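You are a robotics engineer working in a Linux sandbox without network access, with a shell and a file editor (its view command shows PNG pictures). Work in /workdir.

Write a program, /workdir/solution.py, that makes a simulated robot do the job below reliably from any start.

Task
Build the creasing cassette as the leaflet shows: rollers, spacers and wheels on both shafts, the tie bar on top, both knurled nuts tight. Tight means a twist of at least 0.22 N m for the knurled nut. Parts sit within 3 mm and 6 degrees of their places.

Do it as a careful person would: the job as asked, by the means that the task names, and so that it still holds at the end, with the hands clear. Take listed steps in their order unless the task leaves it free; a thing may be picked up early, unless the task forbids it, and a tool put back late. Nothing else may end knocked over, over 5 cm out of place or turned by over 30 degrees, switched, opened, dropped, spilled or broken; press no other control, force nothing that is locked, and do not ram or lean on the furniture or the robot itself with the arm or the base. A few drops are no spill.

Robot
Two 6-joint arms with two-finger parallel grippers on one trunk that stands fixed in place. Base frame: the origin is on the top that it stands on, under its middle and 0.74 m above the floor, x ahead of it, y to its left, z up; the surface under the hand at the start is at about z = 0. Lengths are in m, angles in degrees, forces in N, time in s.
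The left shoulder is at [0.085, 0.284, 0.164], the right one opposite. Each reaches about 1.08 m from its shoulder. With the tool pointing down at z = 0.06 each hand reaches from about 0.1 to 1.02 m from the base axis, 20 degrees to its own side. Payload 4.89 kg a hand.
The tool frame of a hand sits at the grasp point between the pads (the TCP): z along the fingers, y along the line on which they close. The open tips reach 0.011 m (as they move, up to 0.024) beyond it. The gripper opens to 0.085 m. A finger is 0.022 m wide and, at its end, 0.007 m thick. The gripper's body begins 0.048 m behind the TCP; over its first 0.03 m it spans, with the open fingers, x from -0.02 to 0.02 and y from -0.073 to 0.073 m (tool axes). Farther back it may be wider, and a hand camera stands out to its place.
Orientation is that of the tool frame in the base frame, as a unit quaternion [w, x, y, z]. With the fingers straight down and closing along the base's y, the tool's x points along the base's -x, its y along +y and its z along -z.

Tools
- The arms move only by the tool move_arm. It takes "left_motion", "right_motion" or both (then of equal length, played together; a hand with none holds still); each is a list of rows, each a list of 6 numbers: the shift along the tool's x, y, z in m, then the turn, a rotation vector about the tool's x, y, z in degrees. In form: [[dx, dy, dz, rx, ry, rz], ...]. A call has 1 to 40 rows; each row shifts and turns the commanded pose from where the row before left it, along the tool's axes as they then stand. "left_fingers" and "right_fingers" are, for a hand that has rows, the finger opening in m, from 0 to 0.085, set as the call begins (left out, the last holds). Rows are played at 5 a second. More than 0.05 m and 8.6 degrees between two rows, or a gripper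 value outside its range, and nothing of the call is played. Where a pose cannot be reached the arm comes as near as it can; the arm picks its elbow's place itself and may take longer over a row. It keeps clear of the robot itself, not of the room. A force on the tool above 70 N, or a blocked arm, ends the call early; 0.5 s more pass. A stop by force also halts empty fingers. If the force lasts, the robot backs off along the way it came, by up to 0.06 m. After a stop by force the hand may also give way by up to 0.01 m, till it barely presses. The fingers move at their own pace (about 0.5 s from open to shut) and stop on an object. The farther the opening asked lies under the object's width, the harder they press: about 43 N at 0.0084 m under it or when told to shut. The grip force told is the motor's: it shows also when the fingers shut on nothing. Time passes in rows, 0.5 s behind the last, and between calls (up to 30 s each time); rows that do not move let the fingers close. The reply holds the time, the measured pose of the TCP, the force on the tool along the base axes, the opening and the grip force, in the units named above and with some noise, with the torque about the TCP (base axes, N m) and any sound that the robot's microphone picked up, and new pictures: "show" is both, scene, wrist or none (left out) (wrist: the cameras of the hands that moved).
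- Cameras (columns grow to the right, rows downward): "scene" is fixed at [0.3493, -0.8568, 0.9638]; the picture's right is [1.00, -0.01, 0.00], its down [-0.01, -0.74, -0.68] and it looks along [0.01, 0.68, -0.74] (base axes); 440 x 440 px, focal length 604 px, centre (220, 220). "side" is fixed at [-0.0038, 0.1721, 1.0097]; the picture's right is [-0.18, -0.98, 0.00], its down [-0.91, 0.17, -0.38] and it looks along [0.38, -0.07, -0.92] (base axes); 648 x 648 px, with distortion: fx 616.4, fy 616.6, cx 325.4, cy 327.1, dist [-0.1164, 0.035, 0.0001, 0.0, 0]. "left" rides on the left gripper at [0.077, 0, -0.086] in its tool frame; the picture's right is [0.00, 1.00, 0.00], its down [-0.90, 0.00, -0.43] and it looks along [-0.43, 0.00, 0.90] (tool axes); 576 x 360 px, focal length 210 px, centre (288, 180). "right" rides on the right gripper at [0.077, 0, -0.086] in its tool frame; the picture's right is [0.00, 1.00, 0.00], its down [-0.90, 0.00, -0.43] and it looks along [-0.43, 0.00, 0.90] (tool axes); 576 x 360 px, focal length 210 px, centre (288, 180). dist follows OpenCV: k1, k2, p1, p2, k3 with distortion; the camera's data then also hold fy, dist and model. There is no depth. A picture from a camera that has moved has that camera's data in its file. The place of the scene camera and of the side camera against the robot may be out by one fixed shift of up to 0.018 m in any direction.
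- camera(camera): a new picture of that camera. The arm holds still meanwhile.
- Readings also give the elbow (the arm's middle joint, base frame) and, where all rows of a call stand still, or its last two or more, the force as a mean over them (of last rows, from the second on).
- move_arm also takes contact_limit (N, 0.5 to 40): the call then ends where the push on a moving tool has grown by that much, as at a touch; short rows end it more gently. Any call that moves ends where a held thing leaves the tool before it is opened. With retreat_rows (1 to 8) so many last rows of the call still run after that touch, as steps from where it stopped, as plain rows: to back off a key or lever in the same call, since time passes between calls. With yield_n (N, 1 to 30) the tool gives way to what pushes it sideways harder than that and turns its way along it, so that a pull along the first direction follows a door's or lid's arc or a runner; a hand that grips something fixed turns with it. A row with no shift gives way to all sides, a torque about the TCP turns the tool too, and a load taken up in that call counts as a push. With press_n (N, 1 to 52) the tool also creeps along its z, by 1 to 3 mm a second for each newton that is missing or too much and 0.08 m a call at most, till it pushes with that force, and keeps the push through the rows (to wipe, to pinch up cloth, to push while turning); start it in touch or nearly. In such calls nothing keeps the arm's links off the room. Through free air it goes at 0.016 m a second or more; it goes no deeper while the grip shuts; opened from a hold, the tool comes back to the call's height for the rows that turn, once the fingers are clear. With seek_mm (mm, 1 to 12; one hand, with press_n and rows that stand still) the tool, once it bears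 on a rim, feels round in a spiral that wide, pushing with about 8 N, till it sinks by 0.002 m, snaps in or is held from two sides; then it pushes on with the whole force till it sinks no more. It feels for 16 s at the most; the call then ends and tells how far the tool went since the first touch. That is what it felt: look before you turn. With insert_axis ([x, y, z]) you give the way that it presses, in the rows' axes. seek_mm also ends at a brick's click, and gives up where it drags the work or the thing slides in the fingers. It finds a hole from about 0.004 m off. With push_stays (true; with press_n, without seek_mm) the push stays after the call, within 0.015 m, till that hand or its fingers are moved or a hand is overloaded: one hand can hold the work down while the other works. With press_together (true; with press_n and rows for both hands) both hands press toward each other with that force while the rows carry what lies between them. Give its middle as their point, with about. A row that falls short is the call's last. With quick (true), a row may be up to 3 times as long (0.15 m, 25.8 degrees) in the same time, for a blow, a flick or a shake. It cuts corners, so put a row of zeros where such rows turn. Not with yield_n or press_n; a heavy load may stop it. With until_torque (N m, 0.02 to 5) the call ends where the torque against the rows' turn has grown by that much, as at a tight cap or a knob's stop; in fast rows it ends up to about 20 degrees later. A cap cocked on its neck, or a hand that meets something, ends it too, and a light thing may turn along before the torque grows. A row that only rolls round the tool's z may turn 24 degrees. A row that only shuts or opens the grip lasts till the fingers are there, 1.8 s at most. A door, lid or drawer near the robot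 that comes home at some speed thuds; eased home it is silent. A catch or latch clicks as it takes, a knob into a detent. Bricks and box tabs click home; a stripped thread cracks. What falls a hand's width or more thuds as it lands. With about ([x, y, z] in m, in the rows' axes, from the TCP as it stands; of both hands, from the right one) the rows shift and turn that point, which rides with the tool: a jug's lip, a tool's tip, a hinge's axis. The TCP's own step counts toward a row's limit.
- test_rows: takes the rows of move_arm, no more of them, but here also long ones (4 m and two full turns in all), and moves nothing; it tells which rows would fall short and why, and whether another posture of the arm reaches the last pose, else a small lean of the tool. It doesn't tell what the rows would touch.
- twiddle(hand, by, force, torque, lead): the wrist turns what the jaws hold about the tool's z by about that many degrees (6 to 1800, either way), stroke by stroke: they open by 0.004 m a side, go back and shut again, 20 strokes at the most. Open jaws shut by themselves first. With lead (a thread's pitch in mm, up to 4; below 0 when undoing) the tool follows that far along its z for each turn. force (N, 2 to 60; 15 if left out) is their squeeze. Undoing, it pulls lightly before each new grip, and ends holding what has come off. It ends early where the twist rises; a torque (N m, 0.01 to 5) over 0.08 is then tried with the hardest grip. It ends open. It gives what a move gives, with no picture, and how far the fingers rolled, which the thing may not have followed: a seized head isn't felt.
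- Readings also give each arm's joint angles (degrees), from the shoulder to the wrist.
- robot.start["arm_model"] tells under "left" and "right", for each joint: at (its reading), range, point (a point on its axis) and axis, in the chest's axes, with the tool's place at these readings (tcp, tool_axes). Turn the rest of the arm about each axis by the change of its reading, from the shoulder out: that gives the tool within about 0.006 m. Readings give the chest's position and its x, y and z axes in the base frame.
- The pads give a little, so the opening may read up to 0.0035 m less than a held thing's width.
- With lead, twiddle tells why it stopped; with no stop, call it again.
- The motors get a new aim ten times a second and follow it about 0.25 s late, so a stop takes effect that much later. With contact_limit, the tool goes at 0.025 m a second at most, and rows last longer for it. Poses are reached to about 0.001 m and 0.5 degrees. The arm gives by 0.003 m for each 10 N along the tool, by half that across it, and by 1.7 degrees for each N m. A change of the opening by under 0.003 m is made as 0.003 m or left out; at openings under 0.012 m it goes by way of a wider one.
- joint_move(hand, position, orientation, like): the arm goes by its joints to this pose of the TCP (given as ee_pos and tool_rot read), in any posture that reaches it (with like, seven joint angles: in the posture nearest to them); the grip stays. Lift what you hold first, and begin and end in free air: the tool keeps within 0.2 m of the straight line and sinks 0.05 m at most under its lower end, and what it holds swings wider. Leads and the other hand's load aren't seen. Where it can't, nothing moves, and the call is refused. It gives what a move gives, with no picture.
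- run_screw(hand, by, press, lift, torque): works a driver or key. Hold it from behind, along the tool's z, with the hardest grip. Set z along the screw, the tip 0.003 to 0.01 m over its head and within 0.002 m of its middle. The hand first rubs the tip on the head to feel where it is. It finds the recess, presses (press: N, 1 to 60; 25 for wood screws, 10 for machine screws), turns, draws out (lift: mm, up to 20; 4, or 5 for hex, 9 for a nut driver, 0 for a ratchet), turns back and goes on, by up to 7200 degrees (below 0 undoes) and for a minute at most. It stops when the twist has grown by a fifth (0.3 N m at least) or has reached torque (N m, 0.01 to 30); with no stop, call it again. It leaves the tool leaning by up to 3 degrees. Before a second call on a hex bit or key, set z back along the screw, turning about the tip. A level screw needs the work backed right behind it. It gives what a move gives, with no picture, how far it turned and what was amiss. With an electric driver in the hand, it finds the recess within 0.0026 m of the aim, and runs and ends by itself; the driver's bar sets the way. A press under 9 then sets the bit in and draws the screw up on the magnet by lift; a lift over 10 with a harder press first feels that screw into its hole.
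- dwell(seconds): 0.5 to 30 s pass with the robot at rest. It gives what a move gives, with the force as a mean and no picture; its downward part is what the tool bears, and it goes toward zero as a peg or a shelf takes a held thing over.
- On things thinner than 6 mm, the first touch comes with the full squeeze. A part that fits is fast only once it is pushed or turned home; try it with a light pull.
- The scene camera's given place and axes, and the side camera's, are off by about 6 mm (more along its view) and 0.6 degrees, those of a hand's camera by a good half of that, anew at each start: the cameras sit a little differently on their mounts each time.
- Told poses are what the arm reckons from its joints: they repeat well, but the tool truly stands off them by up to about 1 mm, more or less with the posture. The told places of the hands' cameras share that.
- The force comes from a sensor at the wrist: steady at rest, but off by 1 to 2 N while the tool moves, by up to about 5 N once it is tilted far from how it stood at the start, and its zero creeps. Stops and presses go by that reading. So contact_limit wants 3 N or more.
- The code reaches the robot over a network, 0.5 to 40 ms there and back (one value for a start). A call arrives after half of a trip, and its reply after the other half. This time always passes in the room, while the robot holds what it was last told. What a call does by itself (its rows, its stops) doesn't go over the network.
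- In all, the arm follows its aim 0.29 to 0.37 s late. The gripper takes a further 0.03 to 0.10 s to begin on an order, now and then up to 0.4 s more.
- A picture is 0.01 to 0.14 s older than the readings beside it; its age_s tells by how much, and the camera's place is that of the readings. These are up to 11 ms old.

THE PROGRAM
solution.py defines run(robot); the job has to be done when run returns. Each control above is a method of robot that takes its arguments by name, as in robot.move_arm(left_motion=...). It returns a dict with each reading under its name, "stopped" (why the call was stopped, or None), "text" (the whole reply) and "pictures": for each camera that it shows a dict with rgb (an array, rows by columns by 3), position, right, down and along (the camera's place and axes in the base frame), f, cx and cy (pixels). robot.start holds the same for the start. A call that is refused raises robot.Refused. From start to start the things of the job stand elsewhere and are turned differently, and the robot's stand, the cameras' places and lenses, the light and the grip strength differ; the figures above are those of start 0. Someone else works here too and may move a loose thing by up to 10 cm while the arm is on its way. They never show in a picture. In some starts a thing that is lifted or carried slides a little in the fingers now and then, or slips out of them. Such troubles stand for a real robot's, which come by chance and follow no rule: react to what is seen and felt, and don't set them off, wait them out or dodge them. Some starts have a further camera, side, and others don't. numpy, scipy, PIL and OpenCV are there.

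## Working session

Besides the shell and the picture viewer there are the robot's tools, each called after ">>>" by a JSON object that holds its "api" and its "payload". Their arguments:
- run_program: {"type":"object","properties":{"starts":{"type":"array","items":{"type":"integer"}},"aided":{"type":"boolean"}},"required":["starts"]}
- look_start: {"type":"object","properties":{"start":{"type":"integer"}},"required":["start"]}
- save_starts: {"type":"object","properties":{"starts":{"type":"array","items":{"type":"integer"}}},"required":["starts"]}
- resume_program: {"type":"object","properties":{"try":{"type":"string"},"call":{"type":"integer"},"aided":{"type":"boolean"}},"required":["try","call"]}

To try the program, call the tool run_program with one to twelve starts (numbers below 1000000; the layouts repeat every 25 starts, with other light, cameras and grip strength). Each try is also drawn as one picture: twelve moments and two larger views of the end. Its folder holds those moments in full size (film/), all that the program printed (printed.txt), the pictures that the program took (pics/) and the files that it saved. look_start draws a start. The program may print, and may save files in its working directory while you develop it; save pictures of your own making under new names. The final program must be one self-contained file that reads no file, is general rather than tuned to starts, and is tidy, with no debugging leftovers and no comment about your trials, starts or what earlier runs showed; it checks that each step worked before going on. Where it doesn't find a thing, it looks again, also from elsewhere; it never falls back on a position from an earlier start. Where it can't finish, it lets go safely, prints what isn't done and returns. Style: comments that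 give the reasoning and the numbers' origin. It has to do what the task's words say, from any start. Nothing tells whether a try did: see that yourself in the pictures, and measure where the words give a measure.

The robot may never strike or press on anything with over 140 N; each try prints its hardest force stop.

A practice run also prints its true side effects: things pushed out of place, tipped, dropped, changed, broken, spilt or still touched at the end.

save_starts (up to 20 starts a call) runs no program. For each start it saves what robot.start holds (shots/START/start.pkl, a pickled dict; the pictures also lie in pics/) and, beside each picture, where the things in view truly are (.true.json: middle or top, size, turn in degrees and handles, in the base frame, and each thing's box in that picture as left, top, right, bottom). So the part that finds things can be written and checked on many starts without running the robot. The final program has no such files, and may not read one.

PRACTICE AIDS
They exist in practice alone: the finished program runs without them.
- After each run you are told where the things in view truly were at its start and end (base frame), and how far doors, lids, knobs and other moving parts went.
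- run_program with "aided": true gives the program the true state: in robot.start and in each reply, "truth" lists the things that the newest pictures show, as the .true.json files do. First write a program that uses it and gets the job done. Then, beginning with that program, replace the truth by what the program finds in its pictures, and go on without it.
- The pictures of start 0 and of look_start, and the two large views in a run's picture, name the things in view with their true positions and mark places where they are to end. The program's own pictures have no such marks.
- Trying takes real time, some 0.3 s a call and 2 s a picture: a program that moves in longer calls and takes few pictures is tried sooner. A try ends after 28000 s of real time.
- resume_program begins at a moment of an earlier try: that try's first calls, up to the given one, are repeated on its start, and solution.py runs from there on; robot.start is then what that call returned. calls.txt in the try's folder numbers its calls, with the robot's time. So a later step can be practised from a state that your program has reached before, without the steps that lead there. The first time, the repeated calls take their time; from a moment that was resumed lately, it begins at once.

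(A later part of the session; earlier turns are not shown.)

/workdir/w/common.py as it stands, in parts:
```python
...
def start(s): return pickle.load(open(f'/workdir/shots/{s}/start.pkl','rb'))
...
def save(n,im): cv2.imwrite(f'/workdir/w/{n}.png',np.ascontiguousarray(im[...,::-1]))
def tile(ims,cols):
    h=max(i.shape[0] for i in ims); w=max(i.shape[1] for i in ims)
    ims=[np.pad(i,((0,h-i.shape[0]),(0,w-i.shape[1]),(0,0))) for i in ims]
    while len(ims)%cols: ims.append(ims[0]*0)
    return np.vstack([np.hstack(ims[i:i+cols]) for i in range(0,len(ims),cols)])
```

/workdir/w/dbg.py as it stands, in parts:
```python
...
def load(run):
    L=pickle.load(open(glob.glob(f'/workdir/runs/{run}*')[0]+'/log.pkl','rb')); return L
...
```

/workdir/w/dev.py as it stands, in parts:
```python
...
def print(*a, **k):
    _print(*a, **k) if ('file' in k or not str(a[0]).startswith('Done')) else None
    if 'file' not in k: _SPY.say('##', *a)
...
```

```bash
cd /workdir && grep -n "screw" runs/017_start9/trace.txt | sed 's/np.float64//; s/{.*//' | cut -c1-220 | tail -32; for s in 2 4 5 6 8 9 11 14 15 19 21; do echo -n "$s: "; grep "take/set_fingers" runs/017_start$s/trace.txt | sed 's/{.*//' | grep -o "gap.*" | awk '{printf "%s ", $3}'; echo; done
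```

```text
360:305 PIC 62 left screw/fetch/take/view
361:306 screw/fetch/take/move [2] t 600.7 [0.4481, 0.2305, 0.0635] F [-0.3, 0.4, -0.2] gap 0.0436 0.0   
362:307 screw/fetch/take/move [2, 8.0] t 603.0 [0.4475, 0.2307, 0.0282] F [-0.7, 0.4, -0.1] gap 0.0436 0.0   
363:308 screw/fetch/take/set_fingers [3, 0.0185] t 604.4 [0.4475, 0.2306, 0.0282] F [-0.8, 0.0, -0.1] gap 0.0288 19.3   
365:309 screw/fetch/travel/move [18] t 608.7 [0.375, 0.1173, 0.2116] F [-0.6, -0.3, -0.8] gap 0.0288 19.5   
366:310 PIC 63 left screw/fetch/inspect/view
368:311 screw/fetch/move [2] t 609.8 [0.3751, 0.1183, 0.1834] F [-0.7, -0.4, -1.0] gap 0.0288 19.7   
369:312 screw/feel_on [3, 8.0, 3] t 621.0 [0.3752, 0.119, 0.1673] F [-0.2, 0.4, 0.1] gap 0.0281 19.0 stopped in row 3 (left hand): it sank and bears again, or is held from two sides  
371:313 screw/tighten ['left', (1464.867), 1.5, 0.35] t 682.2 [0.375, 0.1185, 0.1651] F [-0.6, -0.1, -0.5] gap 0.0425 0.1  ['fingers rolled: 980.0'] 
372:314 screw/tighten ['left', (937.1598), 1.5, 0.35] t 743.9 [0.3746, 0.1179, 0.1611] F [-0.7, -0.3, -1.1] gap 0.0425 0.0  ['fingers rolled: 900.0'] 
373:315 screw/tighten/move [2] t 745.0 [0.3746, 0.1177, 0.1632] F [-1.1, 0.1, -1.2] gap 0.0425 0.3   
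374:316 screw/tighten ['left', 360.0, 1.5, 0.35] t 773.4 [0.3754, 0.1186, 0.1617] F [-1.4, -0.1, -0.5] gap 0.0432 0.0  ['fingers rolled: 360.0'] 
375:317 screw/tighten ['left', 360.0, 1.5, 0.35] t 812.8 [0.3753, 0.1186, 0.1604] F [-0.9, 0.0, -0.3] gap 0.0445 0.1  ['fingers rolled: 360.0'] 
376:318 screw/tighten/move [2] t 813.9 [0.3753, 0.1184, 0.1623] F [-0.5, 0.4, -0.1] gap 0.0445 0.1   
377:319 screw/tighten ['left', 360.0, 1.5, 0.35] t 844.7 [0.375, 0.1184, 0.1614] F [-0.8, -0.1, -0.4] gap 0.0445 0.1  ['fingers rolled: 360.0'] 
378:320 screw/tighten/move [2] t 845.8 [0.375, 0.1185, 0.1624] F [-1.0, 0.0, -0.6] gap 0.0445 0.1   
379:321 screw/tighten ['left', 360.0, 1.5, 0.35] t 886.0 [0.3755, 0.1185, 0.1621] F [-0.5, 0.2, -0.4] gap 0.0445 0.1  ['fingers rolled: 360.0'] 
380:322 screw/tighten ['left', 360.0, 1.5, 0.35] t 926.9 [0.3749, 0.1195, 0.1613] F [-1.2, -0.1, -0.5] gap 0.0445 0.1  ['fingers rolled: 360.0'] 
381:323 screw/tighten/move [2] t 928.0 [0.3748, 0.1194, 0.1622] F [-1.3, -0.2, 0.0] gap 0.0445 0.1   
382:324 screw/tighten ['left', 360.0, 1.5, 0.35] t 965.6 [0.3752, 0.1179, 0.1616] F [-1.4, 0.4, -0.5] gap 0.0439 0.1 it turns too hard, or the strokes slip, at about 0.28 N m ['fingers rolled: 264.0'] 
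2: 24.7 25.4 23.8 22.9 22.1 22.8 23.0 24.2 22.8 24.9 26.8 27.4 24.7 25.3 25.6 27.8 26.2 
4: 18.1 19.1 17.8 19.4 19.9 21.5 21.1 18.9 18.8 19.8 21.1 21.5 19.7 21.5 17.2 20.8 20.1 
5: 26.1 24.4 0.2 0.1 24.7 25.8 24.6 25.7 23.5 24.4 26.1 26.2 24.6 23.3 23.8 25.7 26.6 26.4 25.9 
6: 30.9 30.6 32.5 31.3 32.0 37.0 34.9 30.2 32.1 33.7 37.0 30.0 34.8 34.4 
8: 35.4 31.0 29.6 28.6 28.6 29.0 30.7 29.6 30.4 32.3 30.2 28.7 29.5 34.9 31.3 31.9 35.1 35.1 33.2 32.6 
9: 17.8 0.0 0.0 18.6 17.9 18.5 18.3 20.8 19.4 18.4 17.4 19.3 18.6 20.7 18.9 19.1 17.8 20.4 18.9 19.3 
11: 33.7 33.6 32.3 33.0 34.7 34.6 34.6 35.4 35.0 33.3 34.5 36.0 35.4 30.8 37.9 32.6 34.6 35.0 35.6 35.6 35.7 36.0 
14: 30.4 36.9 31.0 31.0 33.7 34.6 30.3 32.6 30.7 30.4 29.5 32.8 30.6 37.2 30.4 34.5 34.5 35.2 
15: 22.4 21.9 21.9 20.8 22.2 24.6 22.6 20.8 20.7 22.6 21.2 22.9 22.3 23.4 25.0 23.7 23.7 
19: 27.8 33.5 28.5 29.2 34.0 27.0 0.1 0.0 28.8 29.8 30.3 33.4 30.9 33.9 33.3 27.7 29.1 32.2 31.4 30.9 31.1 
21: 20.7 18.6 20.6 20.3 22.8 22.1 20.0 21.8 23.5 20.0 20.0 19.3 20.4 21.6 22.3 23.2 22.6 
```

```bash
cd /workdir && cp solution.py w/sol_017_dev.py && cat > solution.py <<'EOF'
import numpy as np
S=[[0.0]*6]
def run(robot):
    h='left'
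    def mv(rows,f=None,**k):
        if f is not None: k[h+'_fingers']=f
        r=robot.move_arm(**{h+'_motion':rows},**k); return r
    def say(tag,r):
        print(tag,'t',r['clock'],'z',r[h+'_ee_pos'][2],'T',r[h+'_wrist_torque'],'F',r[h+'_wrist_force'],'gap',r[h+'_finger_gap'],r[h+'_grip_force'],'j',r[h+'_joint angles'][-1],(r['stopped'] or '')[:70], r.get('fingers rolled',''), {k:v for k,v in r.items() if 'mean' in k and 'orque' in k})
    r=robot.twiddle(hand=h,by=500,lead=1.5,torque=0.15); say('tw',r); print(r['text'][:900])
    r=mv(S*4); say('zero',r)
    r=mv(S*4,0.0); say('grip',r)
    for i in range(14):
        r=mv([[0,0,0,0,0,3.0]]+S*3); say(f'roll{3*i+3}',r)
    r=mv(S*4,0.045); say('open',r)
    r=mv([[0,0,0,0,0,-21.0]]*2+S*2); say('back',r)
    r=mv(S*4,0.0); say('grip',r)
    for i in range(8):
        r=mv([[0,0,0,0,0,2.0]]+S*3); say(f'roll{2*i+2}',r)
    r=mv(S*10); say('wait',r)
    r=mv([[0,0,0,0,0,10.0]]*2); say('fast',r)
    r=mv(S*4); say('wait',r)
    r=mv(S*4,0.045); say('open',r)
EOF
```

```text
(no output)
```

>>> {"api": "resume_program", "payload": {"try": "017_start9", "call": 315}}

```text
start 9: the program ran to its end; ended at 826 s after 32 calls; force stops 0; side effects: none; picture: runs/018_start9/film.png
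truly, at the start (base frame, m): rubber pull roller middle [0.127, -0.115, 0.009], turned -84.0 degrees; long spacer middle [0.264, 0.504, 0.013], turned 20.0 degrees; ribbed creasing wheel middle [0.476, -0.22, 0.008], turned -136.0 degrees; short spacer middle [0.195, -0.087, 0.007], turned 55.0 degrees; grooved creasing wheel middle [0.306, -0.059, 0.008], turned -27.0 degrees; rubber pull roller middle [0.222, 0.42, 0.009], turned 41.0 degrees; rubber pull roller middle [0.206, -0.255, 0.009], turned -101.0 degrees; long spacer middle [0.481, 0.132, 0.013], turned 123.0 degrees; grooved creasing wheel middle [0.084, -0.203, 0.008], turned 152.0 degrees; short spacer middle [0.398, 0.36, 0.007], turned 165.0 degrees; ribbed creasing wheel middle [0.457, 0.502, 0.008], turned -54.0 degrees; rubber pull roller middle [0.32, 0.316, 0.009], turned -51.0 degrees; tie bar middle [0.282, 0.171, 0.005], turned 68.0 degrees; knurled nut middle [0.447, 0.231, 0.008], turned 66.0 degrees; knurled nut middle [0.448, 0.021, 0.008], turned 151.0 degrees; leaflet middle [0.623, 0.091, 0.133], turned -91.0 degrees
truly, at the end (base frame, m): rubber pull roller middle [0.375, 0.118, 0.025], turned -72.0 degrees; long spacer middle [0.375, 0.061, 0.047], turned -78.0 degrees; ribbed creasing wheel middle [0.375, 0.061, 0.098], turned -77.0 degrees; short spacer middle [0.375, 0.062, 0.083], turned 71.0 degrees; grooved creasing wheel middle [0.375, 0.061, 0.068], turned 4.0 degrees; rubber pull roller middle [0.375, 0.061, 0.115], turned -49.0 degrees; rubber pull roller middle [0.375, 0.119, 0.115], turned -56.0 degrees; long spacer middle [0.375, 0.118, 0.047], turned -140.0 degrees; grooved creasing wheel middle [0.375, 0.118, 0.098], turned 151.0 degrees; short spacer middle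 [0.375, 0.118, 0.083], turned 90.0 degrees; ribbed creasing wheel middle [0.375, 0.118, 0.068], turned -163.0 degrees; rubber pull roller middle [0.375, 0.061, 0.025], turned -62.0 degrees; tie bar middle [0.376, 0.091, 0.13], turned 90.0 degrees; knurled nut middle [0.375, 0.118, 0.143], turned 5.0 degrees; knurled nut middle [0.448, 0.021, 0.008], turned 151.0 degrees; leaflet middle [0.623, 0.091, 0.133], turned -91.0 degrees
F [-1.2, 0.4, -0.2] gap 0.0288 21.3 j -21.0   {}
roll12 t 788.4 z 0.1614 T [0.18, -0.21, 0.11] F [-0.9, -0.8, -0.7] gap 0.0288 21.2 j -23.9   {}
roll15 t 789.8 z 0.1613 T [0.15, -0.1, 0.12] F [-0.6, -0.7, -0.8] gap 0.0288 21.0 j -26.9   {}
roll18 t 791.3 z 0.1613 T [0.17, -0.18, 0.1] F [-0.7, -0.9, -0.4] gap 0.0288 20.7 j -30.0   {}
roll21 t 792.8 z 0.1613 T [0.0, -0.19, 0.0] F [-1.0, 0.2, -0.8] gap 0.0288 21.0 j -33.1   {}
roll24 t 794.2 z 0.1613 T [0.1, -0.11, 0.05] F [-0.5, -0.3, -0.2] gap 0.0284 21.4 j -36.3   {}
roll27 t 795.7 z 0.1613 T [0.02, -0.16, -0.07] F [-1.1, -0.1, 0.0] gap 0.0284 21.2 j -39.4   {}
roll30 t 797.1 z 0.1613 T [-0.08, -0.1, 0.12] F [-1.4, 0.0, 0.1] gap 0.0281 21.2 j -41.8   {}
roll33 t 798.6 z 0.1613 T [-0.01, -0.15, 0.33] F [-0.3, -0.3, -0.2] gap 0.0281 20.8 j -44.7   {}
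roll36 t 800.1 z 0.1612 T [0.06, -0.1, 0.22] F [-1.5, 0.0, 0.4] gap 0.0284 20.3 j -47.7   {}
roll39 t 801.5 z 0.1612 T [0.08, -0.11, 0.23] F [-1.4, -0.4, 0.2] gap 0.0288 21.0 j -50.7   {}
roll42 t 803.0 z 0.1612 T [0.03, -0.17, 0.12] F [-1.9, 0.4, 0.5] gap 0.0288 21.0 j -53.9   {}
open t 804.7 z 0.1611 T [0.04, -0.14, 0.0] F [-1.0, -0.2, -0.6] gap 0.0452 0.0 j -54.4   {}
back t 806.1 z 0.1611 T [0.07, -0.17, 0.0] F [-1.2, -0.5, -0.4] gap 0.0452 0.1 j -12.2   {}
grip t 807.8 z 0.1612 T [-0.07, -0.2, -0.08] F [-1.4, -0.7, -0.1] gap 0.0281 21.1 j -12.2   {}
roll2 t 809.3 z 0.1612 T [0.11, -0.3, 0.13] F [-1.6, -0.4, -0.1] gap 0.0281 20.7 j -13.9   {}
roll4 t 810.7 z 0.1612 T [-0.14, -0.08, 0.19] F [-1.5, 0.5, 0.3] gap 0.0284 20.7 j -15.6   {}
roll6 t 812.2 z 0.1611 T [0.03, -0.16, 0.15] F [-1.0, -0.1, -0.5] gap 0.0284 20.8 j -17.8   {}
roll8 t 813.6 z 0.1611 T [-0.03, -0.08, 0.18] F [-1.1, -0.1, -0.3] gap 0.0288 21.1 j -20.1   {}
roll10 t 815.1 z 0.1611 T [-0.01, -0.12, 0.24] F [-1.0, 0.1, -0.6] gap 0.0288 21.1 j -21.9   {}
roll12 t 816.6 z 0.161 T [-0.07, -0.08, 0.14] F [-1.2, 0.3, 0.2] gap 0.0288 20.5 j -23.8   {}
roll14 t 818.0 z 0.161 T [-0.02, -0.19, 0.18] F [-1.2, 0.5, -0.4] gap 0.0288 20.5 j -26.2   {}
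roll16 t 819.5 z 0.161 T [-0.12, -0.09, 0.07] F [-0.9, 0.7, -0.5] gap 0.0288 20.9 j -28.1   {}
wait t 822.2 z 0.161 T [0.01, -0.21, -0.02] F [-0.9, 0.7, -0.3] gap 0.0288 20.0 j -28.2   {}
fast t 823.2 z 0.1612 T [0.05, -0.12, 0.31] F [-0.9, -0.3, -0.4] gap 0.0284 20.9 j -47.9   {}
wait t 824.7 z 0.1612 T [0.02, 0.02, 0.18] F [-1.0, 0.1, 0.6] gap 0.0284 21.0 j -48.1   {}
open t 826.4 z 0.1611 T [0.09, -0.11, 0.0] F [-0.8, -0.5, -0.5] gap 0.0448 0.0 j -48.1   {}
```

```bash
cd /workdir && head -30 runs/018_start9/printed.txt | cut -c1-700
```

```text
tw t 779.4 z 0.1614 T [0.0, -0.16, 0.0] F [-1.1, 0.1, -0.4] gap 0.0428 0.0 j -12.1 the twist at the wrist rose to the torque asked for 279.0 {}
clock: 779.4
left_ee_pos: [0.3754, 0.1184, 0.1614]
left_tool_rot: [-0.002, 0.326, 0.946, 0.001]
left_wrist_force: [-1.1, 0.1, -0.4]
left_mean force: [-1.1, 0.17, -0.35]
left_wrist_torque: [0.0, -0.16, 0.0]
left_finger_gap: 0.0428
left_grip_force: 0.0
left_joint angles: [25.9, -4.0, 0.0, 122.0, 117.8, 90.1, -12.1]
left_elbow: [0.0301, 0.427, 0.5882]
right_ee_pos: [0.4199, -0.4803, 0.4202]
right_tool_rot: [-0.001, 0.002, 1.0, -0.002]
right_wrist_force: [-0.6, 0.6, -0.4]
right_mean force: [-0.58, 0.6, -0.48]
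right_wrist_torque: [-0.08, -0.12, 0.01]
right_finger_gap: 0.0851
right_grip_force: 0.1
right_joint angles: [-30.9, -19.2, 0.0, 94.9, 75.7, 90.2, -30.7]
right_elbow: [-0.056, -0.3419, 0.5649]
chest position: [-0.0001, 0.0, 0.1641]
chest axes: [[1.0, 0.0, 0.0], [0.0, 1.0, 0.0], [0.0, 0.0, 1.0]]
fingers rolled: 279.0
strokes: 4
stopped: the twist at the wrist rose to the torque asked for
zero t 780.9 z 0.1614 T [0.01, -0.2, 0.0] F [-1.4, 0.0, -0.6] gap 0.0428 0.0 j -12.1   {}
grip t 782.5 z 0.1615 T [-0.1, -0.15, -0.09] F [-0.8, 0.0, -0.5] gap 0.0281 20.7 j -12.1   {}
roll3 t 784.0 z 0.1615 T [0.08, -0.27, 0.18] F [-1.1, -0.4, -0.3] gap 0.0284 20.6 j -14.7   {}
roll6 t 785.5 z 0.1614 T [0.13, -0.25, 0.19] F [-1.5, -0.4, -0.4] gap 0.0284 20.8 j -17.9   {}
roll9 t 786.9 z 0.1614 T [-0.12, -0.09, 0.18] F [-1.2, 0.4, -0.2] gap 0.0288 21.3 j -21.0   {}
```

```bash
cd /workdir && cat > w/exp_t.py <<'EOF'
import numpy as np
S=[[0.0]*6]
def run(robot):
    h='left'
    for T in TORQUES:
        r=robot.twiddle(hand=h,by=500,lead=1.5,torque=T)
        print(T,r['clock'],r[h+'_ee_pos'][2],r['stopped'],r['fingers rolled'],r['strokes'])
EOF
(echo "TORQUES=[0.10]"; cat w/exp_t.py) > solution.py
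```

```text
(no output)
```

>>> {"api": "resume_program", "payload": {"try": "017_start9", "call": 315}}

```text
start 9: the program ran to its end; ended at 780 s after 1 calls; force stops 0; side effects: none; picture: runs/019_start9/film.png
truly, at the start (base frame, m): rubber pull roller middle [0.127, -0.115, 0.009], turned -84.0 degrees; long spacer middle [0.264, 0.504, 0.013], turned 20.0 degrees; ribbed creasing wheel middle [0.476, -0.22, 0.008], turned -136.0 degrees; short spacer middle [0.195, -0.087, 0.007], turned 55.0 degrees; grooved creasing wheel middle [0.306, -0.059, 0.008], turned -27.0 degrees; rubber pull roller middle [0.222, 0.42, 0.009], turned 41.0 degrees; rubber pull roller middle [0.206, -0.255, 0.009], turned -101.0 degrees; long spacer middle [0.481, 0.132, 0.013], turned 123.0 degrees; grooved creasing wheel middle [0.084, -0.203, 0.008], turned 152.0 degrees; short spacer middle [0.398, 0.36, 0.007], turned 165.0 degrees; ribbed creasing wheel middle [0.457, 0.502, 0.008], turned -54.0 degrees; rubber pull roller middle [0.32, 0.316, 0.009], turned -51.0 degrees; tie bar middle [0.282, 0.171, 0.005], turned 68.0 degrees; knurled nut middle [0.447, 0.231, 0.008], turned 66.0 degrees; knurled nut middle [0.448, 0.021, 0.008], turned 151.0 degrees; leaflet middle [0.623, 0.091, 0.133], turned -91.0 degrees
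truly, at the end (base frame, m): rubber pull roller middle [0.375, 0.118, 0.025], turned -72.0 degrees; long spacer middle [0.375, 0.061, 0.047], turned -78.0 degrees; ribbed creasing wheel middle [0.375, 0.061, 0.098], turned -77.0 degrees; short spacer middle [0.375, 0.062, 0.083], turned 71.0 degrees; grooved creasing wheel middle [0.375, 0.061, 0.068], turned 4.0 degrees; rubber pull roller middle [0.375, 0.061, 0.115], turned -49.0 degrees; rubber pull roller middle [0.375, 0.119, 0.115], turned -56.0 degrees; grooved creasing wheel middle [0.375, 0.118, 0.098], turned 151.0 degrees; ribbed creasing wheel middle [0.375, 0.118, 0.068], turned -163.0 degrees; rubber pull roller middle [0.375, 0.061, 0.025], turned -62.0 degrees; tie bar middle [0.376, 0.091, 0.13], turned 90.0 degrees; knurled nut middle [0.375, 0.118, 0.143], turned 7.0 degrees; knurled nut middle [0.448, 0.021, 0.008], turned 151.0 degrees; leaflet middle [0.623, 0.091, 0.133], turned -91.0 degrees; wax tin middle [0.49, -0.43, 0.028], turned -89.0 degrees; grease tin middle [0.35, -0.43, 0.028], turned -100.0 degrees
0.1 779.7 0.1615 the twist at the wrist rose to the torque asked for 279.0 4
```

```bash
cd /workdir && (echo "TORQUES=[0.22]"; cat w/exp_t.py) > solution.py
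```

```text
(no output)
```

>>> {"api": "resume_program", "payload": {"try": "017_start9", "call": 315}}

```text
start 9: the program ran to its end; ended at 803 s after 1 calls; force stops 0; side effects: none; picture: runs/020_start9/film.png
truly, at the start (base frame, m): rubber pull roller middle [0.127, -0.115, 0.009], turned -84.0 degrees; long spacer middle [0.264, 0.504, 0.013], turned 20.0 degrees; ribbed creasing wheel middle [0.476, -0.22, 0.008], turned -136.0 degrees; short spacer middle [0.195, -0.087, 0.007], turned 55.0 degrees; grooved creasing wheel middle [0.306, -0.059, 0.008], turned -27.0 degrees; rubber pull roller middle [0.222, 0.42, 0.009], turned 41.0 degrees; rubber pull roller middle [0.206, -0.255, 0.009], turned -101.0 degrees; long spacer middle [0.481, 0.132, 0.013], turned 123.0 degrees; grooved creasing wheel middle [0.084, -0.203, 0.008], turned 152.0 degrees; short spacer middle [0.398, 0.36, 0.007], turned 165.0 degrees; ribbed creasing wheel middle [0.457, 0.502, 0.008], turned -54.0 degrees; rubber pull roller middle [0.32, 0.316, 0.009], turned -51.0 degrees; tie bar middle [0.282, 0.171, 0.005], turned 68.0 degrees; knurled nut middle [0.447, 0.231, 0.008], turned 66.0 degrees; knurled nut middle [0.448, 0.021, 0.008], turned 151.0 degrees; leaflet middle [0.623, 0.091, 0.133], turned -91.0 degrees
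truly, at the end (base frame, m): rubber pull roller middle [0.375, 0.118, 0.025], turned -72.0 degrees; long spacer middle [0.375, 0.061, 0.047], turned -78.0 degrees; ribbed creasing wheel middle [0.375, 0.061, 0.098], turned -77.0 degrees; short spacer middle [0.375, 0.062, 0.083], turned 71.0 degrees; grooved creasing wheel middle [0.375, 0.061, 0.068], turned 4.0 degrees; rubber pull roller middle [0.375, 0.061, 0.115], turned -49.0 degrees; rubber pull roller middle [0.375, 0.119, 0.115], turned -56.0 degrees; grooved creasing wheel middle [0.375, 0.118, 0.098], turned 151.0 degrees; ribbed creasing wheel middle [0.375, 0.118, 0.068], turned -163.0 degrees; rubber pull roller middle [0.375, 0.061, 0.025], turned -62.0 degrees; tie bar middle [0.376, 0.091, 0.13], turned 90.0 degrees; knurled nut middle [0.375, 0.118, 0.143], turned 7.0 degrees; knurled nut middle [0.448, 0.021, 0.008], turned 151.0 degrees; leaflet middle [0.623, 0.091, 0.133], turned -91.0 degrees; wax tin middle [0.49, -0.43, 0.028], turned -89.0 degrees; grease tin middle [0.35, -0.43, 0.028], turned -100.0 degrees
0.22 803.3 0.1614 the twist at the wrist rose to the torque asked for 421.0 7
```

```bash
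cd /workdir && (echo "TORQUES=[0.28,0.28,0.28]"; cat w/exp_t.py) > solution.py
```

```text
(no output)
```

>>> {"api": "resume_program", "payload": {"try": "017_start9", "call": 315}}

```text
start 9: the program ran to its end; ended at 868 s after 3 calls; force stops 0; side effects: none; picture: runs/021_start9/film.png
truly, at the start (base frame, m): rubber pull roller middle [0.127, -0.115, 0.009], turned -84.0 degrees; long spacer middle [0.264, 0.504, 0.013], turned 20.0 degrees; ribbed creasing wheel middle [0.476, -0.22, 0.008], turned -136.0 degrees; short spacer middle [0.195, -0.087, 0.007], turned 55.0 degrees; grooved creasing wheel middle [0.306, -0.059, 0.008], turned -27.0 degrees; rubber pull roller middle [0.222, 0.42, 0.009], turned 41.0 degrees; rubber pull roller middle [0.206, -0.255, 0.009], turned -101.0 degrees; long spacer middle [0.481, 0.132, 0.013], turned 123.0 degrees; grooved creasing wheel middle [0.084, -0.203, 0.008], turned 152.0 degrees; short spacer middle [0.398, 0.36, 0.007], turned 165.0 degrees; ribbed creasing wheel middle [0.457, 0.502, 0.008], turned -54.0 degrees; rubber pull roller middle [0.32, 0.316, 0.009], turned -51.0 degrees; tie bar middle [0.282, 0.171, 0.005], turned 68.0 degrees; knurled nut middle [0.447, 0.231, 0.008], turned 66.0 degrees; knurled nut middle [0.448, 0.021, 0.008], turned 151.0 degrees; leaflet middle [0.623, 0.091, 0.133], turned -91.0 degrees
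truly, at the end (base frame, m): rubber pull roller middle [0.375, 0.118, 0.025], turned -72.0 degrees; long spacer middle [0.375, 0.061, 0.047], turned -78.0 degrees; ribbed creasing wheel middle [0.375, 0.061, 0.098], turned -77.0 degrees; short spacer middle [0.375, 0.062, 0.083], turned 71.0 degrees; grooved creasing wheel middle [0.375, 0.061, 0.068], turned 4.0 degrees; rubber pull roller middle [0.375, 0.061, 0.115], turned -49.0 degrees; rubber pull roller middle [0.375, 0.119, 0.115], turned -56.0 degrees; grooved creasing wheel middle [0.375, 0.118, 0.098], turned 151.0 degrees; ribbed creasing wheel middle [0.375, 0.118, 0.068], turned -163.0 degrees; rubber pull roller middle [0.375, 0.061, 0.025], turned -62.0 degrees; tie bar middle [0.376, 0.091, 0.13], turned 90.0 degrees; knurled nut middle [0.375, 0.118, 0.143], turned 6.0 degrees; knurled nut middle [0.448, 0.021, 0.008], turned 151.0 degrees; leaflet middle [0.623, 0.091, 0.133], turned -91.0 degrees; wax tin middle [0.49, -0.43, 0.028], turned -89.0 degrees; grease tin middle [0.35, -0.43, 0.028], turned -100.0 degrees
0.28 806.5 0.1606 None 477.0 7
0.28 817.8 0.1605 the twist at the wrist rose to the torque asked for 0.0 2
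0.28 867.7 0.1598 None 500.0 7
```

```bash
cd /workdir && cat > solution.py <<'EOF'
import numpy as np
S=[[0.0]*6]
def run(robot):
    h='left'
    def mv(rows,f=None,**k):
        if f is not None: k[h+'_fingers']=f
        r=robot.move_arm(**{h+'_motion':rows},**k); return r
    r=robot.twiddle(hand=h,by=500,lead=1.5,torque=0.1)
    j0=r[h+'_joint angles'][-1]
    for step in (1.2,3,8,20):
        out=[]
        for T in (0.5,0.44,0.39,0.35,0.31,0.27):
            r=mv(S*3,0.0); t0=r[h+'_wrist_torque'][2]; ja=r[h+'_joint angles'][-1]
            r=mv([[0,0,0,0,0,step]]*int(np.ceil(40/step)),until_torque=round(T-t0,3))
            out.append(f"{T}:{'Y' if r['stopped'] else 'n'}(t0 {t0} end {r[h+'_wrist_torque'][2]} at {ja-r[h+'_joint angles'][-1]:.0f})")
            last=r['stopped']
            r=mv(S*2,0.042)
            back=r[h+'_joint angles'][-1]-j0
            r=mv([[0,0,0,0,0,back/3]]*3+S)
        print(step,' '.join(out))
    print(last)
EOF
```

```text
(no output)
```

>>> {"api": "resume_program", "payload": {"try": "017_start9", "call": 315}}

```text
start 9: the program ran to its end; ended at 973 s after 97 calls; force stops 0; side effects: none; picture: runs/022_start9/film.png
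truly, at the start (base frame, m): rubber pull roller middle [0.127, -0.115, 0.009], turned -84.0 degrees; long spacer middle [0.264, 0.504, 0.013], turned 20.0 degrees; ribbed creasing wheel middle [0.476, -0.22, 0.008], turned -136.0 degrees; short spacer middle [0.195, -0.087, 0.007], turned 55.0 degrees; grooved creasing wheel middle [0.306, -0.059, 0.008], turned -27.0 degrees; rubber pull roller middle [0.222, 0.42, 0.009], turned 41.0 degrees; rubber pull roller middle [0.206, -0.255, 0.009], turned -101.0 degrees; long spacer middle [0.481, 0.132, 0.013], turned 123.0 degrees; grooved creasing wheel middle [0.084, -0.203, 0.008], turned 152.0 degrees; short spacer middle [0.398, 0.36, 0.007], turned 165.0 degrees; ribbed creasing wheel middle [0.457, 0.502, 0.008], turned -54.0 degrees; rubber pull roller middle [0.32, 0.316, 0.009], turned -51.0 degrees; tie bar middle [0.282, 0.171, 0.005], turned 68.0 degrees; knurled nut middle [0.447, 0.231, 0.008], turned 66.0 degrees; knurled nut middle [0.448, 0.021, 0.008], turned 151.0 degrees; leaflet middle [0.623, 0.091, 0.133], turned -91.0 degrees
truly, at the end (base frame, m): rubber pull roller middle [0.375, 0.118, 0.025], turned -72.0 degrees; long spacer middle [0.375, 0.061, 0.047], turned -78.0 degrees; ribbed creasing wheel middle [0.375, 0.061, 0.098], turned -77.0 degrees; short spacer middle [0.375, 0.062, 0.083], turned 71.0 degrees; grooved creasing wheel middle [0.375, 0.061, 0.068], turned 4.0 degrees; rubber pull roller middle [0.375, 0.061, 0.115], turned -49.0 degrees; rubber pull roller middle [0.375, 0.119, 0.115], turned -56.0 degrees; grooved creasing wheel middle [0.375, 0.118, 0.098], turned 151.0 degrees; ribbed creasing wheel middle [0.375, 0.118, 0.068], turned -163.0 degrees; rubber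 pull roller middle [0.375, 0.061, 0.025], turned -62.0 degrees; tie bar middle [0.376, 0.091, 0.13], turned 90.0 degrees; knurled nut middle [0.375, 0.118, 0.143], turned 2.0 degrees; knurled nut middle [0.448, 0.021, 0.008], turned 151.0 degrees; leaflet middle [0.623, 0.091, 0.133], turned -91.0 degrees; wax tin middle [0.49, -0.43, 0.028], turned -89.0 degrees; grease tin middle [0.35, -0.43, 0.028], turned -100.0 degrees
1.2 0.5:n(t0 0.1 end 0.19 at 40) 0.44:n(t0 -0.01 end 0.24 at 40) 0.39:n(t0 -0.09 end 0.25 at 40) 0.35:n(t0 -0.08 end 0.25 at 40) 0.31:n(t0 -0.04 end 0.27 at 40) 0.27:Y(t0 0.01 end -0.04 at 5)
3 0.5:n(t0 -0.07 end 0.25 at 42) 0.44:n(t0 -0.09 end 0.24 at 42) 0.39:n(t0 0.01 end 0.25 at 42) 0.35:n(t0 -0.09 end 0.26 at 42) 0.31:n(t0 -0.03 end 0.25 at 42) 0.27:n(t0 -0.07 end 0.24 at 41)
8 0.5:n(t0 -0.1 end 0.3 at 40) 0.44:n(t0 0.01 end 0.3 at 39) 0.39:n(t0 -0.02 end 0.3 at 39) 0.35:n(t0 -0.01 end 0.29 at 40) 0.31:n(t0 -0.06 end 0.29 at 39) 0.27:n(t0 -0.09 end 0.29 at 40)
20 0.5:n(t0 -0.07 end 0.3 at 40) 0.44:n(t0 0.02 end 0.3 at 39) 0.39:n(t0 0.03 end 0.31 at 39) 0.35:n(t0 -0.07 end 0.31 at 39) 0.31:n(t0 -0.07 end 0.3 at 39) 0.27:Y(t0 0.05 end -0.05 at 14)
stopped in row 2 (left hand): the torque grew by the amount asked; the commanded pose is now the measured one
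```

```bash
cd /workdir && cat > solution.py <<'EOF'
import numpy as np
S=[[0.0]*6]
def run(robot):
    h='left'
    r=robot.twiddle(hand=h,by=500,lead=1.5,force=4,torque=0.03)
    print(r['clock'],r[h+'_ee_pos'][2],r['stopped'],r['fingers rolled'],r['strokes'])
EOF
```

```text
(no output)
```

>>> {"api": "resume_program", "payload": {"try": "017_start9", "call": 315}}

```text
start 9: the program ran to its end; ended at 770 s after 1 calls; force stops 0; side effects: none; picture: runs/023_start9/film.png
truly, at the start (base frame, m): rubber pull roller middle [0.127, -0.115, 0.009], turned -84.0 degrees; long spacer middle [0.264, 0.504, 0.013], turned 20.0 degrees; ribbed creasing wheel middle [0.476, -0.22, 0.008], turned -136.0 degrees; short spacer middle [0.195, -0.087, 0.007], turned 55.0 degrees; grooved creasing wheel middle [0.306, -0.059, 0.008], turned -27.0 degrees; rubber pull roller middle [0.222, 0.42, 0.009], turned 41.0 degrees; rubber pull roller middle [0.206, -0.255, 0.009], turned -101.0 degrees; long spacer middle [0.481, 0.132, 0.013], turned 123.0 degrees; grooved creasing wheel middle [0.084, -0.203, 0.008], turned 152.0 degrees; short spacer middle [0.398, 0.36, 0.007], turned 165.0 degrees; ribbed creasing wheel middle [0.457, 0.502, 0.008], turned -54.0 degrees; rubber pull roller middle [0.32, 0.316, 0.009], turned -51.0 degrees; tie bar middle [0.282, 0.171, 0.005], turned 68.0 degrees; knurled nut middle [0.447, 0.231, 0.008], turned 66.0 degrees; knurled nut middle [0.448, 0.021, 0.008], turned 151.0 degrees; leaflet middle [0.623, 0.091, 0.133], turned -91.0 degrees
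truly, at the end (base frame, m): rubber pull roller middle [0.375, 0.118, 0.025], turned -72.0 degrees; long spacer middle [0.375, 0.061, 0.047], turned -78.0 degrees; ribbed creasing wheel middle [0.375, 0.061, 0.098], turned -77.0 degrees; short spacer middle [0.375, 0.062, 0.083], turned 71.0 degrees; grooved creasing wheel middle [0.375, 0.061, 0.068], turned 4.0 degrees; rubber pull roller middle [0.375, 0.061, 0.115], turned -49.0 degrees; rubber pull roller middle [0.375, 0.119, 0.115], turned -56.0 degrees; grooved creasing wheel middle [0.375, 0.118, 0.098], turned 151.0 degrees; ribbed creasing wheel middle [0.375, 0.118, 0.068], turned -163.0 degrees; rubber pull roller middle [0.375, 0.061, 0.025], turned -62.0 degrees; tie bar middle [0.376, 0.091, 0.13], turned 90.0 degrees; knurled nut middle [0.375, 0.118, 0.143], turned -128.0 degrees; knurled nut middle [0.448, 0.021, 0.008], turned 151.0 degrees; leaflet middle [0.623, 0.091, 0.133], turned -91.0 degrees; wax tin middle [0.49, -0.43, 0.028], turned -89.0 degrees; grease tin middle [0.35, -0.43, 0.028], turned -100.0 degrees
769.5 0.1625 the twist at the wrist rose to the torque asked for 51.0 2
```

```bash
cd /workdir
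cat > solution.py <<'EOF'
import numpy as np
S=[[0.0]*6]
def run(robot):
    h='left'
    r=robot.twiddle(hand=h,by=420,lead=1.5,force=7,torque=0.075)
    print(r['clock'],r[h+'_ee_pos'][2],r['stopped'],r['fingers rolled'],r['strokes'])
EOF
```

```text
(no output)
```

>>> {"api": "resume_program", "payload": {"try": "017_start9", "call": 315}}

```text
start 9: the program ran to its end; ended at 780 s after 1 calls; force stops 0; side effects: none; picture: runs/024_start9/film.png
truly, at the start (base frame, m): rubber pull roller middle [0.127, -0.115, 0.009], turned -84.0 degrees; long spacer middle [0.264, 0.504, 0.013], turned 20.0 degrees; ribbed creasing wheel middle [0.476, -0.22, 0.008], turned -136.0 degrees; short spacer middle [0.195, -0.087, 0.007], turned 55.0 degrees; grooved creasing wheel middle [0.306, -0.059, 0.008], turned -27.0 degrees; rubber pull roller middle [0.222, 0.42, 0.009], turned 41.0 degrees; rubber pull roller middle [0.206, -0.255, 0.009], turned -101.0 degrees; long spacer middle [0.481, 0.132, 0.013], turned 123.0 degrees; grooved creasing wheel middle [0.084, -0.203, 0.008], turned 152.0 degrees; short spacer middle [0.398, 0.36, 0.007], turned 165.0 degrees; ribbed creasing wheel middle [0.457, 0.502, 0.008], turned -54.0 degrees; rubber pull roller middle [0.32, 0.316, 0.009], turned -51.0 degrees; tie bar middle [0.282, 0.171, 0.005], turned 68.0 degrees; knurled nut middle [0.447, 0.231, 0.008], turned 66.0 degrees; knurled nut middle [0.448, 0.021, 0.008], turned 151.0 degrees; leaflet middle [0.623, 0.091, 0.133], turned -91.0 degrees
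truly, at the end (base frame, m): rubber pull roller middle [0.375, 0.118, 0.025], turned -72.0 degrees; long spacer middle [0.375, 0.061, 0.047], turned -78.0 degrees; ribbed creasing wheel middle [0.375, 0.061, 0.098], turned -77.0 degrees; short spacer middle [0.375, 0.062, 0.083], turned 71.0 degrees; grooved creasing wheel middle [0.375, 0.061, 0.068], turned 4.0 degrees; rubber pull roller middle [0.375, 0.061, 0.115], turned -49.0 degrees; rubber pull roller middle [0.375, 0.119, 0.115], turned -56.0 degrees; grooved creasing wheel middle [0.375, 0.118, 0.098], turned 151.0 degrees; ribbed creasing wheel middle [0.375, 0.118, 0.068], turned -163.0 degrees; rubber pull roller middle [0.375, 0.061, 0.025], turned -62.0 degrees; tie bar middle [0.376, 0.091, 0.13], turned 90.0 degrees; knurled nut middle [0.375, 0.118, 0.143], turned 7.0 degrees; knurled nut middle [0.448, 0.021, 0.008], turned 151.0 degrees; leaflet middle [0.623, 0.091, 0.133], turned -91.0 degrees; wax tin middle [0.49, -0.43, 0.028], turned -89.0 degrees; grease tin middle [0.35, -0.43, 0.028], turned -100.0 degrees
780.3 0.1615 the twist at the wrist rose to the torque asked for 279.0 4
```

```bash
cd /workdir
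for s in 11 14; do grep -n -B6 -A6 "blocked" runs/017_start$s/trace.txt | sed 's/{.*//' | cut -c1-230 | head -24; echo; done; python3 -c "
import pickle,numpy as np
s=pickle.load(open('shots/11/start.pkl','rb'))
for k,v in s['arm_model']['left'].items(): print(k,np.round(v,3).tolist())
print(s['left_elbow'],s['left_joint angles'],s['chest position'])"
```

```text
338-   >> feel_on left rubber pull roller on plate [-0.0283 -0.0005  0.106 ]
339-287 stack/let_go/set_fingers [3, 0.069] t 596.6 [0.3749, 0.0609, 0.1296] F [-0.3, -0.8, -0.2] gap 0.0697 0.0   
340-288 stack/move [3, 0.085] t 597.9 [0.3746, 0.061, 0.1902] F [0.0, -0.6, -0.7] gap 0.0853 0.1   
341-289 PIC 56 left stack/view
342-## Done: rubber pull roller on the right shaft
343-   >> plan tie bar left [0.0187 0.2526 0.    ] turn 180 tilt 25 along 0 clear 0.1183
344:291 fetch/take/travel/move [17, 0.046] t 603.0 [0.0069, 0.209, 0.213] F [-0.1, -0.7, -0.5] gap 0.0464 0.1 stopped in row 15 (left hand): the arm was blocked (forearm on something outside)  
345:## Trying again: stopped in row 15 (left hand): the arm was blocked (forearm on something outside); the commanded pose is now the measured one
346-   >> plan tie bar left [0.0187 0.2526 0.    ] turn 180 tilt 35 along 0 clear 0.1192
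347-293 fetch/take/travel/move [11, 0.046] t 606.1 [-0.0016, 0.2177, 0.0876] F [-0.1, -1.3, -0.4] gap 0.0464 0.0   
348-294 PIC 57 left tie/fetch/take/view
349-295 tie/fetch/take/move [2] t 607.7 [0.0135, 0.2465, 0.0627] F [-0.2, -1.6, -0.4] gap 0.0464 0.0   
350-296 tie/fetch/take/move [2, 8.0] t 610.0 [0.0138, 0.2475, 0.0273] F [-0.4, -1.0, -0.4] gap 0.0464 0.1   
351-297 tie/fetch/take/set_fingers [3, 0.02] t 611.5 [0.0138, 0.2475, 0.0273] F [-0.6, -1.3, 0.8] gap 0.03 35.0   

208-172 fetch/take/travel/move [17, 0.069] t 337.0 [0.0457, 0.2265, 0.0859] F [0.2, 1.7, 2.1] gap 0.0686 0.0   
209-173 PIC 40 left stack/fetch/take/view
210-174 stack/fetch/take/move [2] t 338.6 [0.0457, 0.2505, 0.0604] F [-0.1, 1.3, 1.3] gap 0.0686 0.0   
211-175 stack/fetch/take/move [2, 8.0] t 340.8 [0.0452, 0.2518, 0.0262] F [-0.4, 2.1, 2.5] gap 0.0686 0.0   
212-176 stack/fetch/take/set_fingers [3, 0.043] t 342.2 [0.0451, 0.2518, 0.0262] F [-0.3, 1.6, 1.6] gap 0.0512 30.7   
213-   >> take seat [-0.0085  0.      0.0249]
214:178 fetch/set_down/travel/move [16] t 344.8 [0.0449, 0.2381, 0.1846] F [0.3, 2.3, -1.2] gap 0.0512 30.4 stopped in row 6 (left hand): the arm was blocked (forearm on something outside)  
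215:## Trying again: stopped in row 6 (left hand): the arm was blocked (forearm on something outside); the commanded pose is now the measured one
216-179 recover/move [2] t 345.8 [0.045, 0.2383, 0.2205] F [-0.4, 1.7, -1.1] gap 0.0512 30.3   
217-181 recover/set_down/travel/move [12] t 348.9 [0.1743, 0.0231, 0.0601] F [-0.4, 0.6, -0.3] gap 0.0512 31.1   
218-182 recover/set_down [2, 8.0] t 351.1 [0.174, 0.0236, 0.0261] F [-0.3, 2.0, 3.5] gap 0.0512 30.7   
219-183 recover/set_down/let_go/set_fingers [3, 0.069] t 352.5 [0.1742, 0.0237, 0.0253] F [0.4, 0.6, 1.7] gap 0.0686 0.1   
220-   >> plan grooved creasing wheel left [0.1732 0.026  0.    ] turn 0 tilt 0 along 0 clear 0.0344
221-185 fetch/take/travel/move [15, 0.069] t 356.4 [0.1722, 0.0266, 0.0829] F [0.8, 0.5, 1.1] gap 0.0686 0.1   

at [-26.27, 3.79, 0.0, 82.06, 85.89, 89.99, -26.29]
range [[-170.0, 170.0], [-95.0, 112.0], [0.0, 0.0], [2.0, 164.0], [-66.0, 273.0], [-170.0, 170.0], [-175.0, 175.0]]
point [[0.06, 0.42, 0.0], [0.121, 0.296, 0.0], [0.121, 0.296, 0.0], [0.088, 0.426, 0.424], [0.439, 0.599, 0.452], [0.495, 0.485, 0.452], [0.585, 0.53, 0.352]]
axis [[0.0, 0.0, -1.0], [-0.443, 0.897, 0.0], [0.0, 0.0, 0.0], [-0.443, 0.897, 0.0], [0.443, -0.897, 0.0], [0.897, 0.443, 0.001], [-0.001, -0.0, 1.0]]Traceback (most recent call last):
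  File "<string>", line 4, in <module>
    for k,v in s['arm_model']['left'].items(): print(k,np.round(v,3).tolist())
                                                       ~~~~~~~~^^^^^
    return _wrapfunc(a, 'round', decimals=decimals, out=out)
    return _wrapit(obj, method, *args, **kwds)
    result = getattr(arr, method)(*args, **kwds)
numpy._core._exceptions._UFuncOutputCastingError: Cannot cast ufunc 'multiply' output from dtype('float64') to dtype('bool') with casting rule 'same_kind'
```

```bash
cd /workdir/w && python3 -c "
from common import *
ims=[]
for s in (11,14):
    st=start(s); print(s,list(st['pictures']), st['pictures']['scene']['position'])
    for c in ('scene','side'):
        if c in st['pictures']: ims.append(cv2.resize(st['pictures'][c]['rgb'],(560,560)))
save('v',tile(ims,2))
"; ls ../runs/017_start14/film
```

```text
11 ['scene', 'right', 'left', 'side'] [ 0.1667 -0.7907  0.7048]
14 ['scene', 'right', 'left', 'side'] [ 0.4076 -0.6717  0.7117]
00_0s.png
01_32s.png
02_67s.png
03_119s.png
04_151s.png
05_197s.png
06_252s.png
07_312s.png
08_388s.png
09_510s.png
10_703s.png
11_931s.png
```

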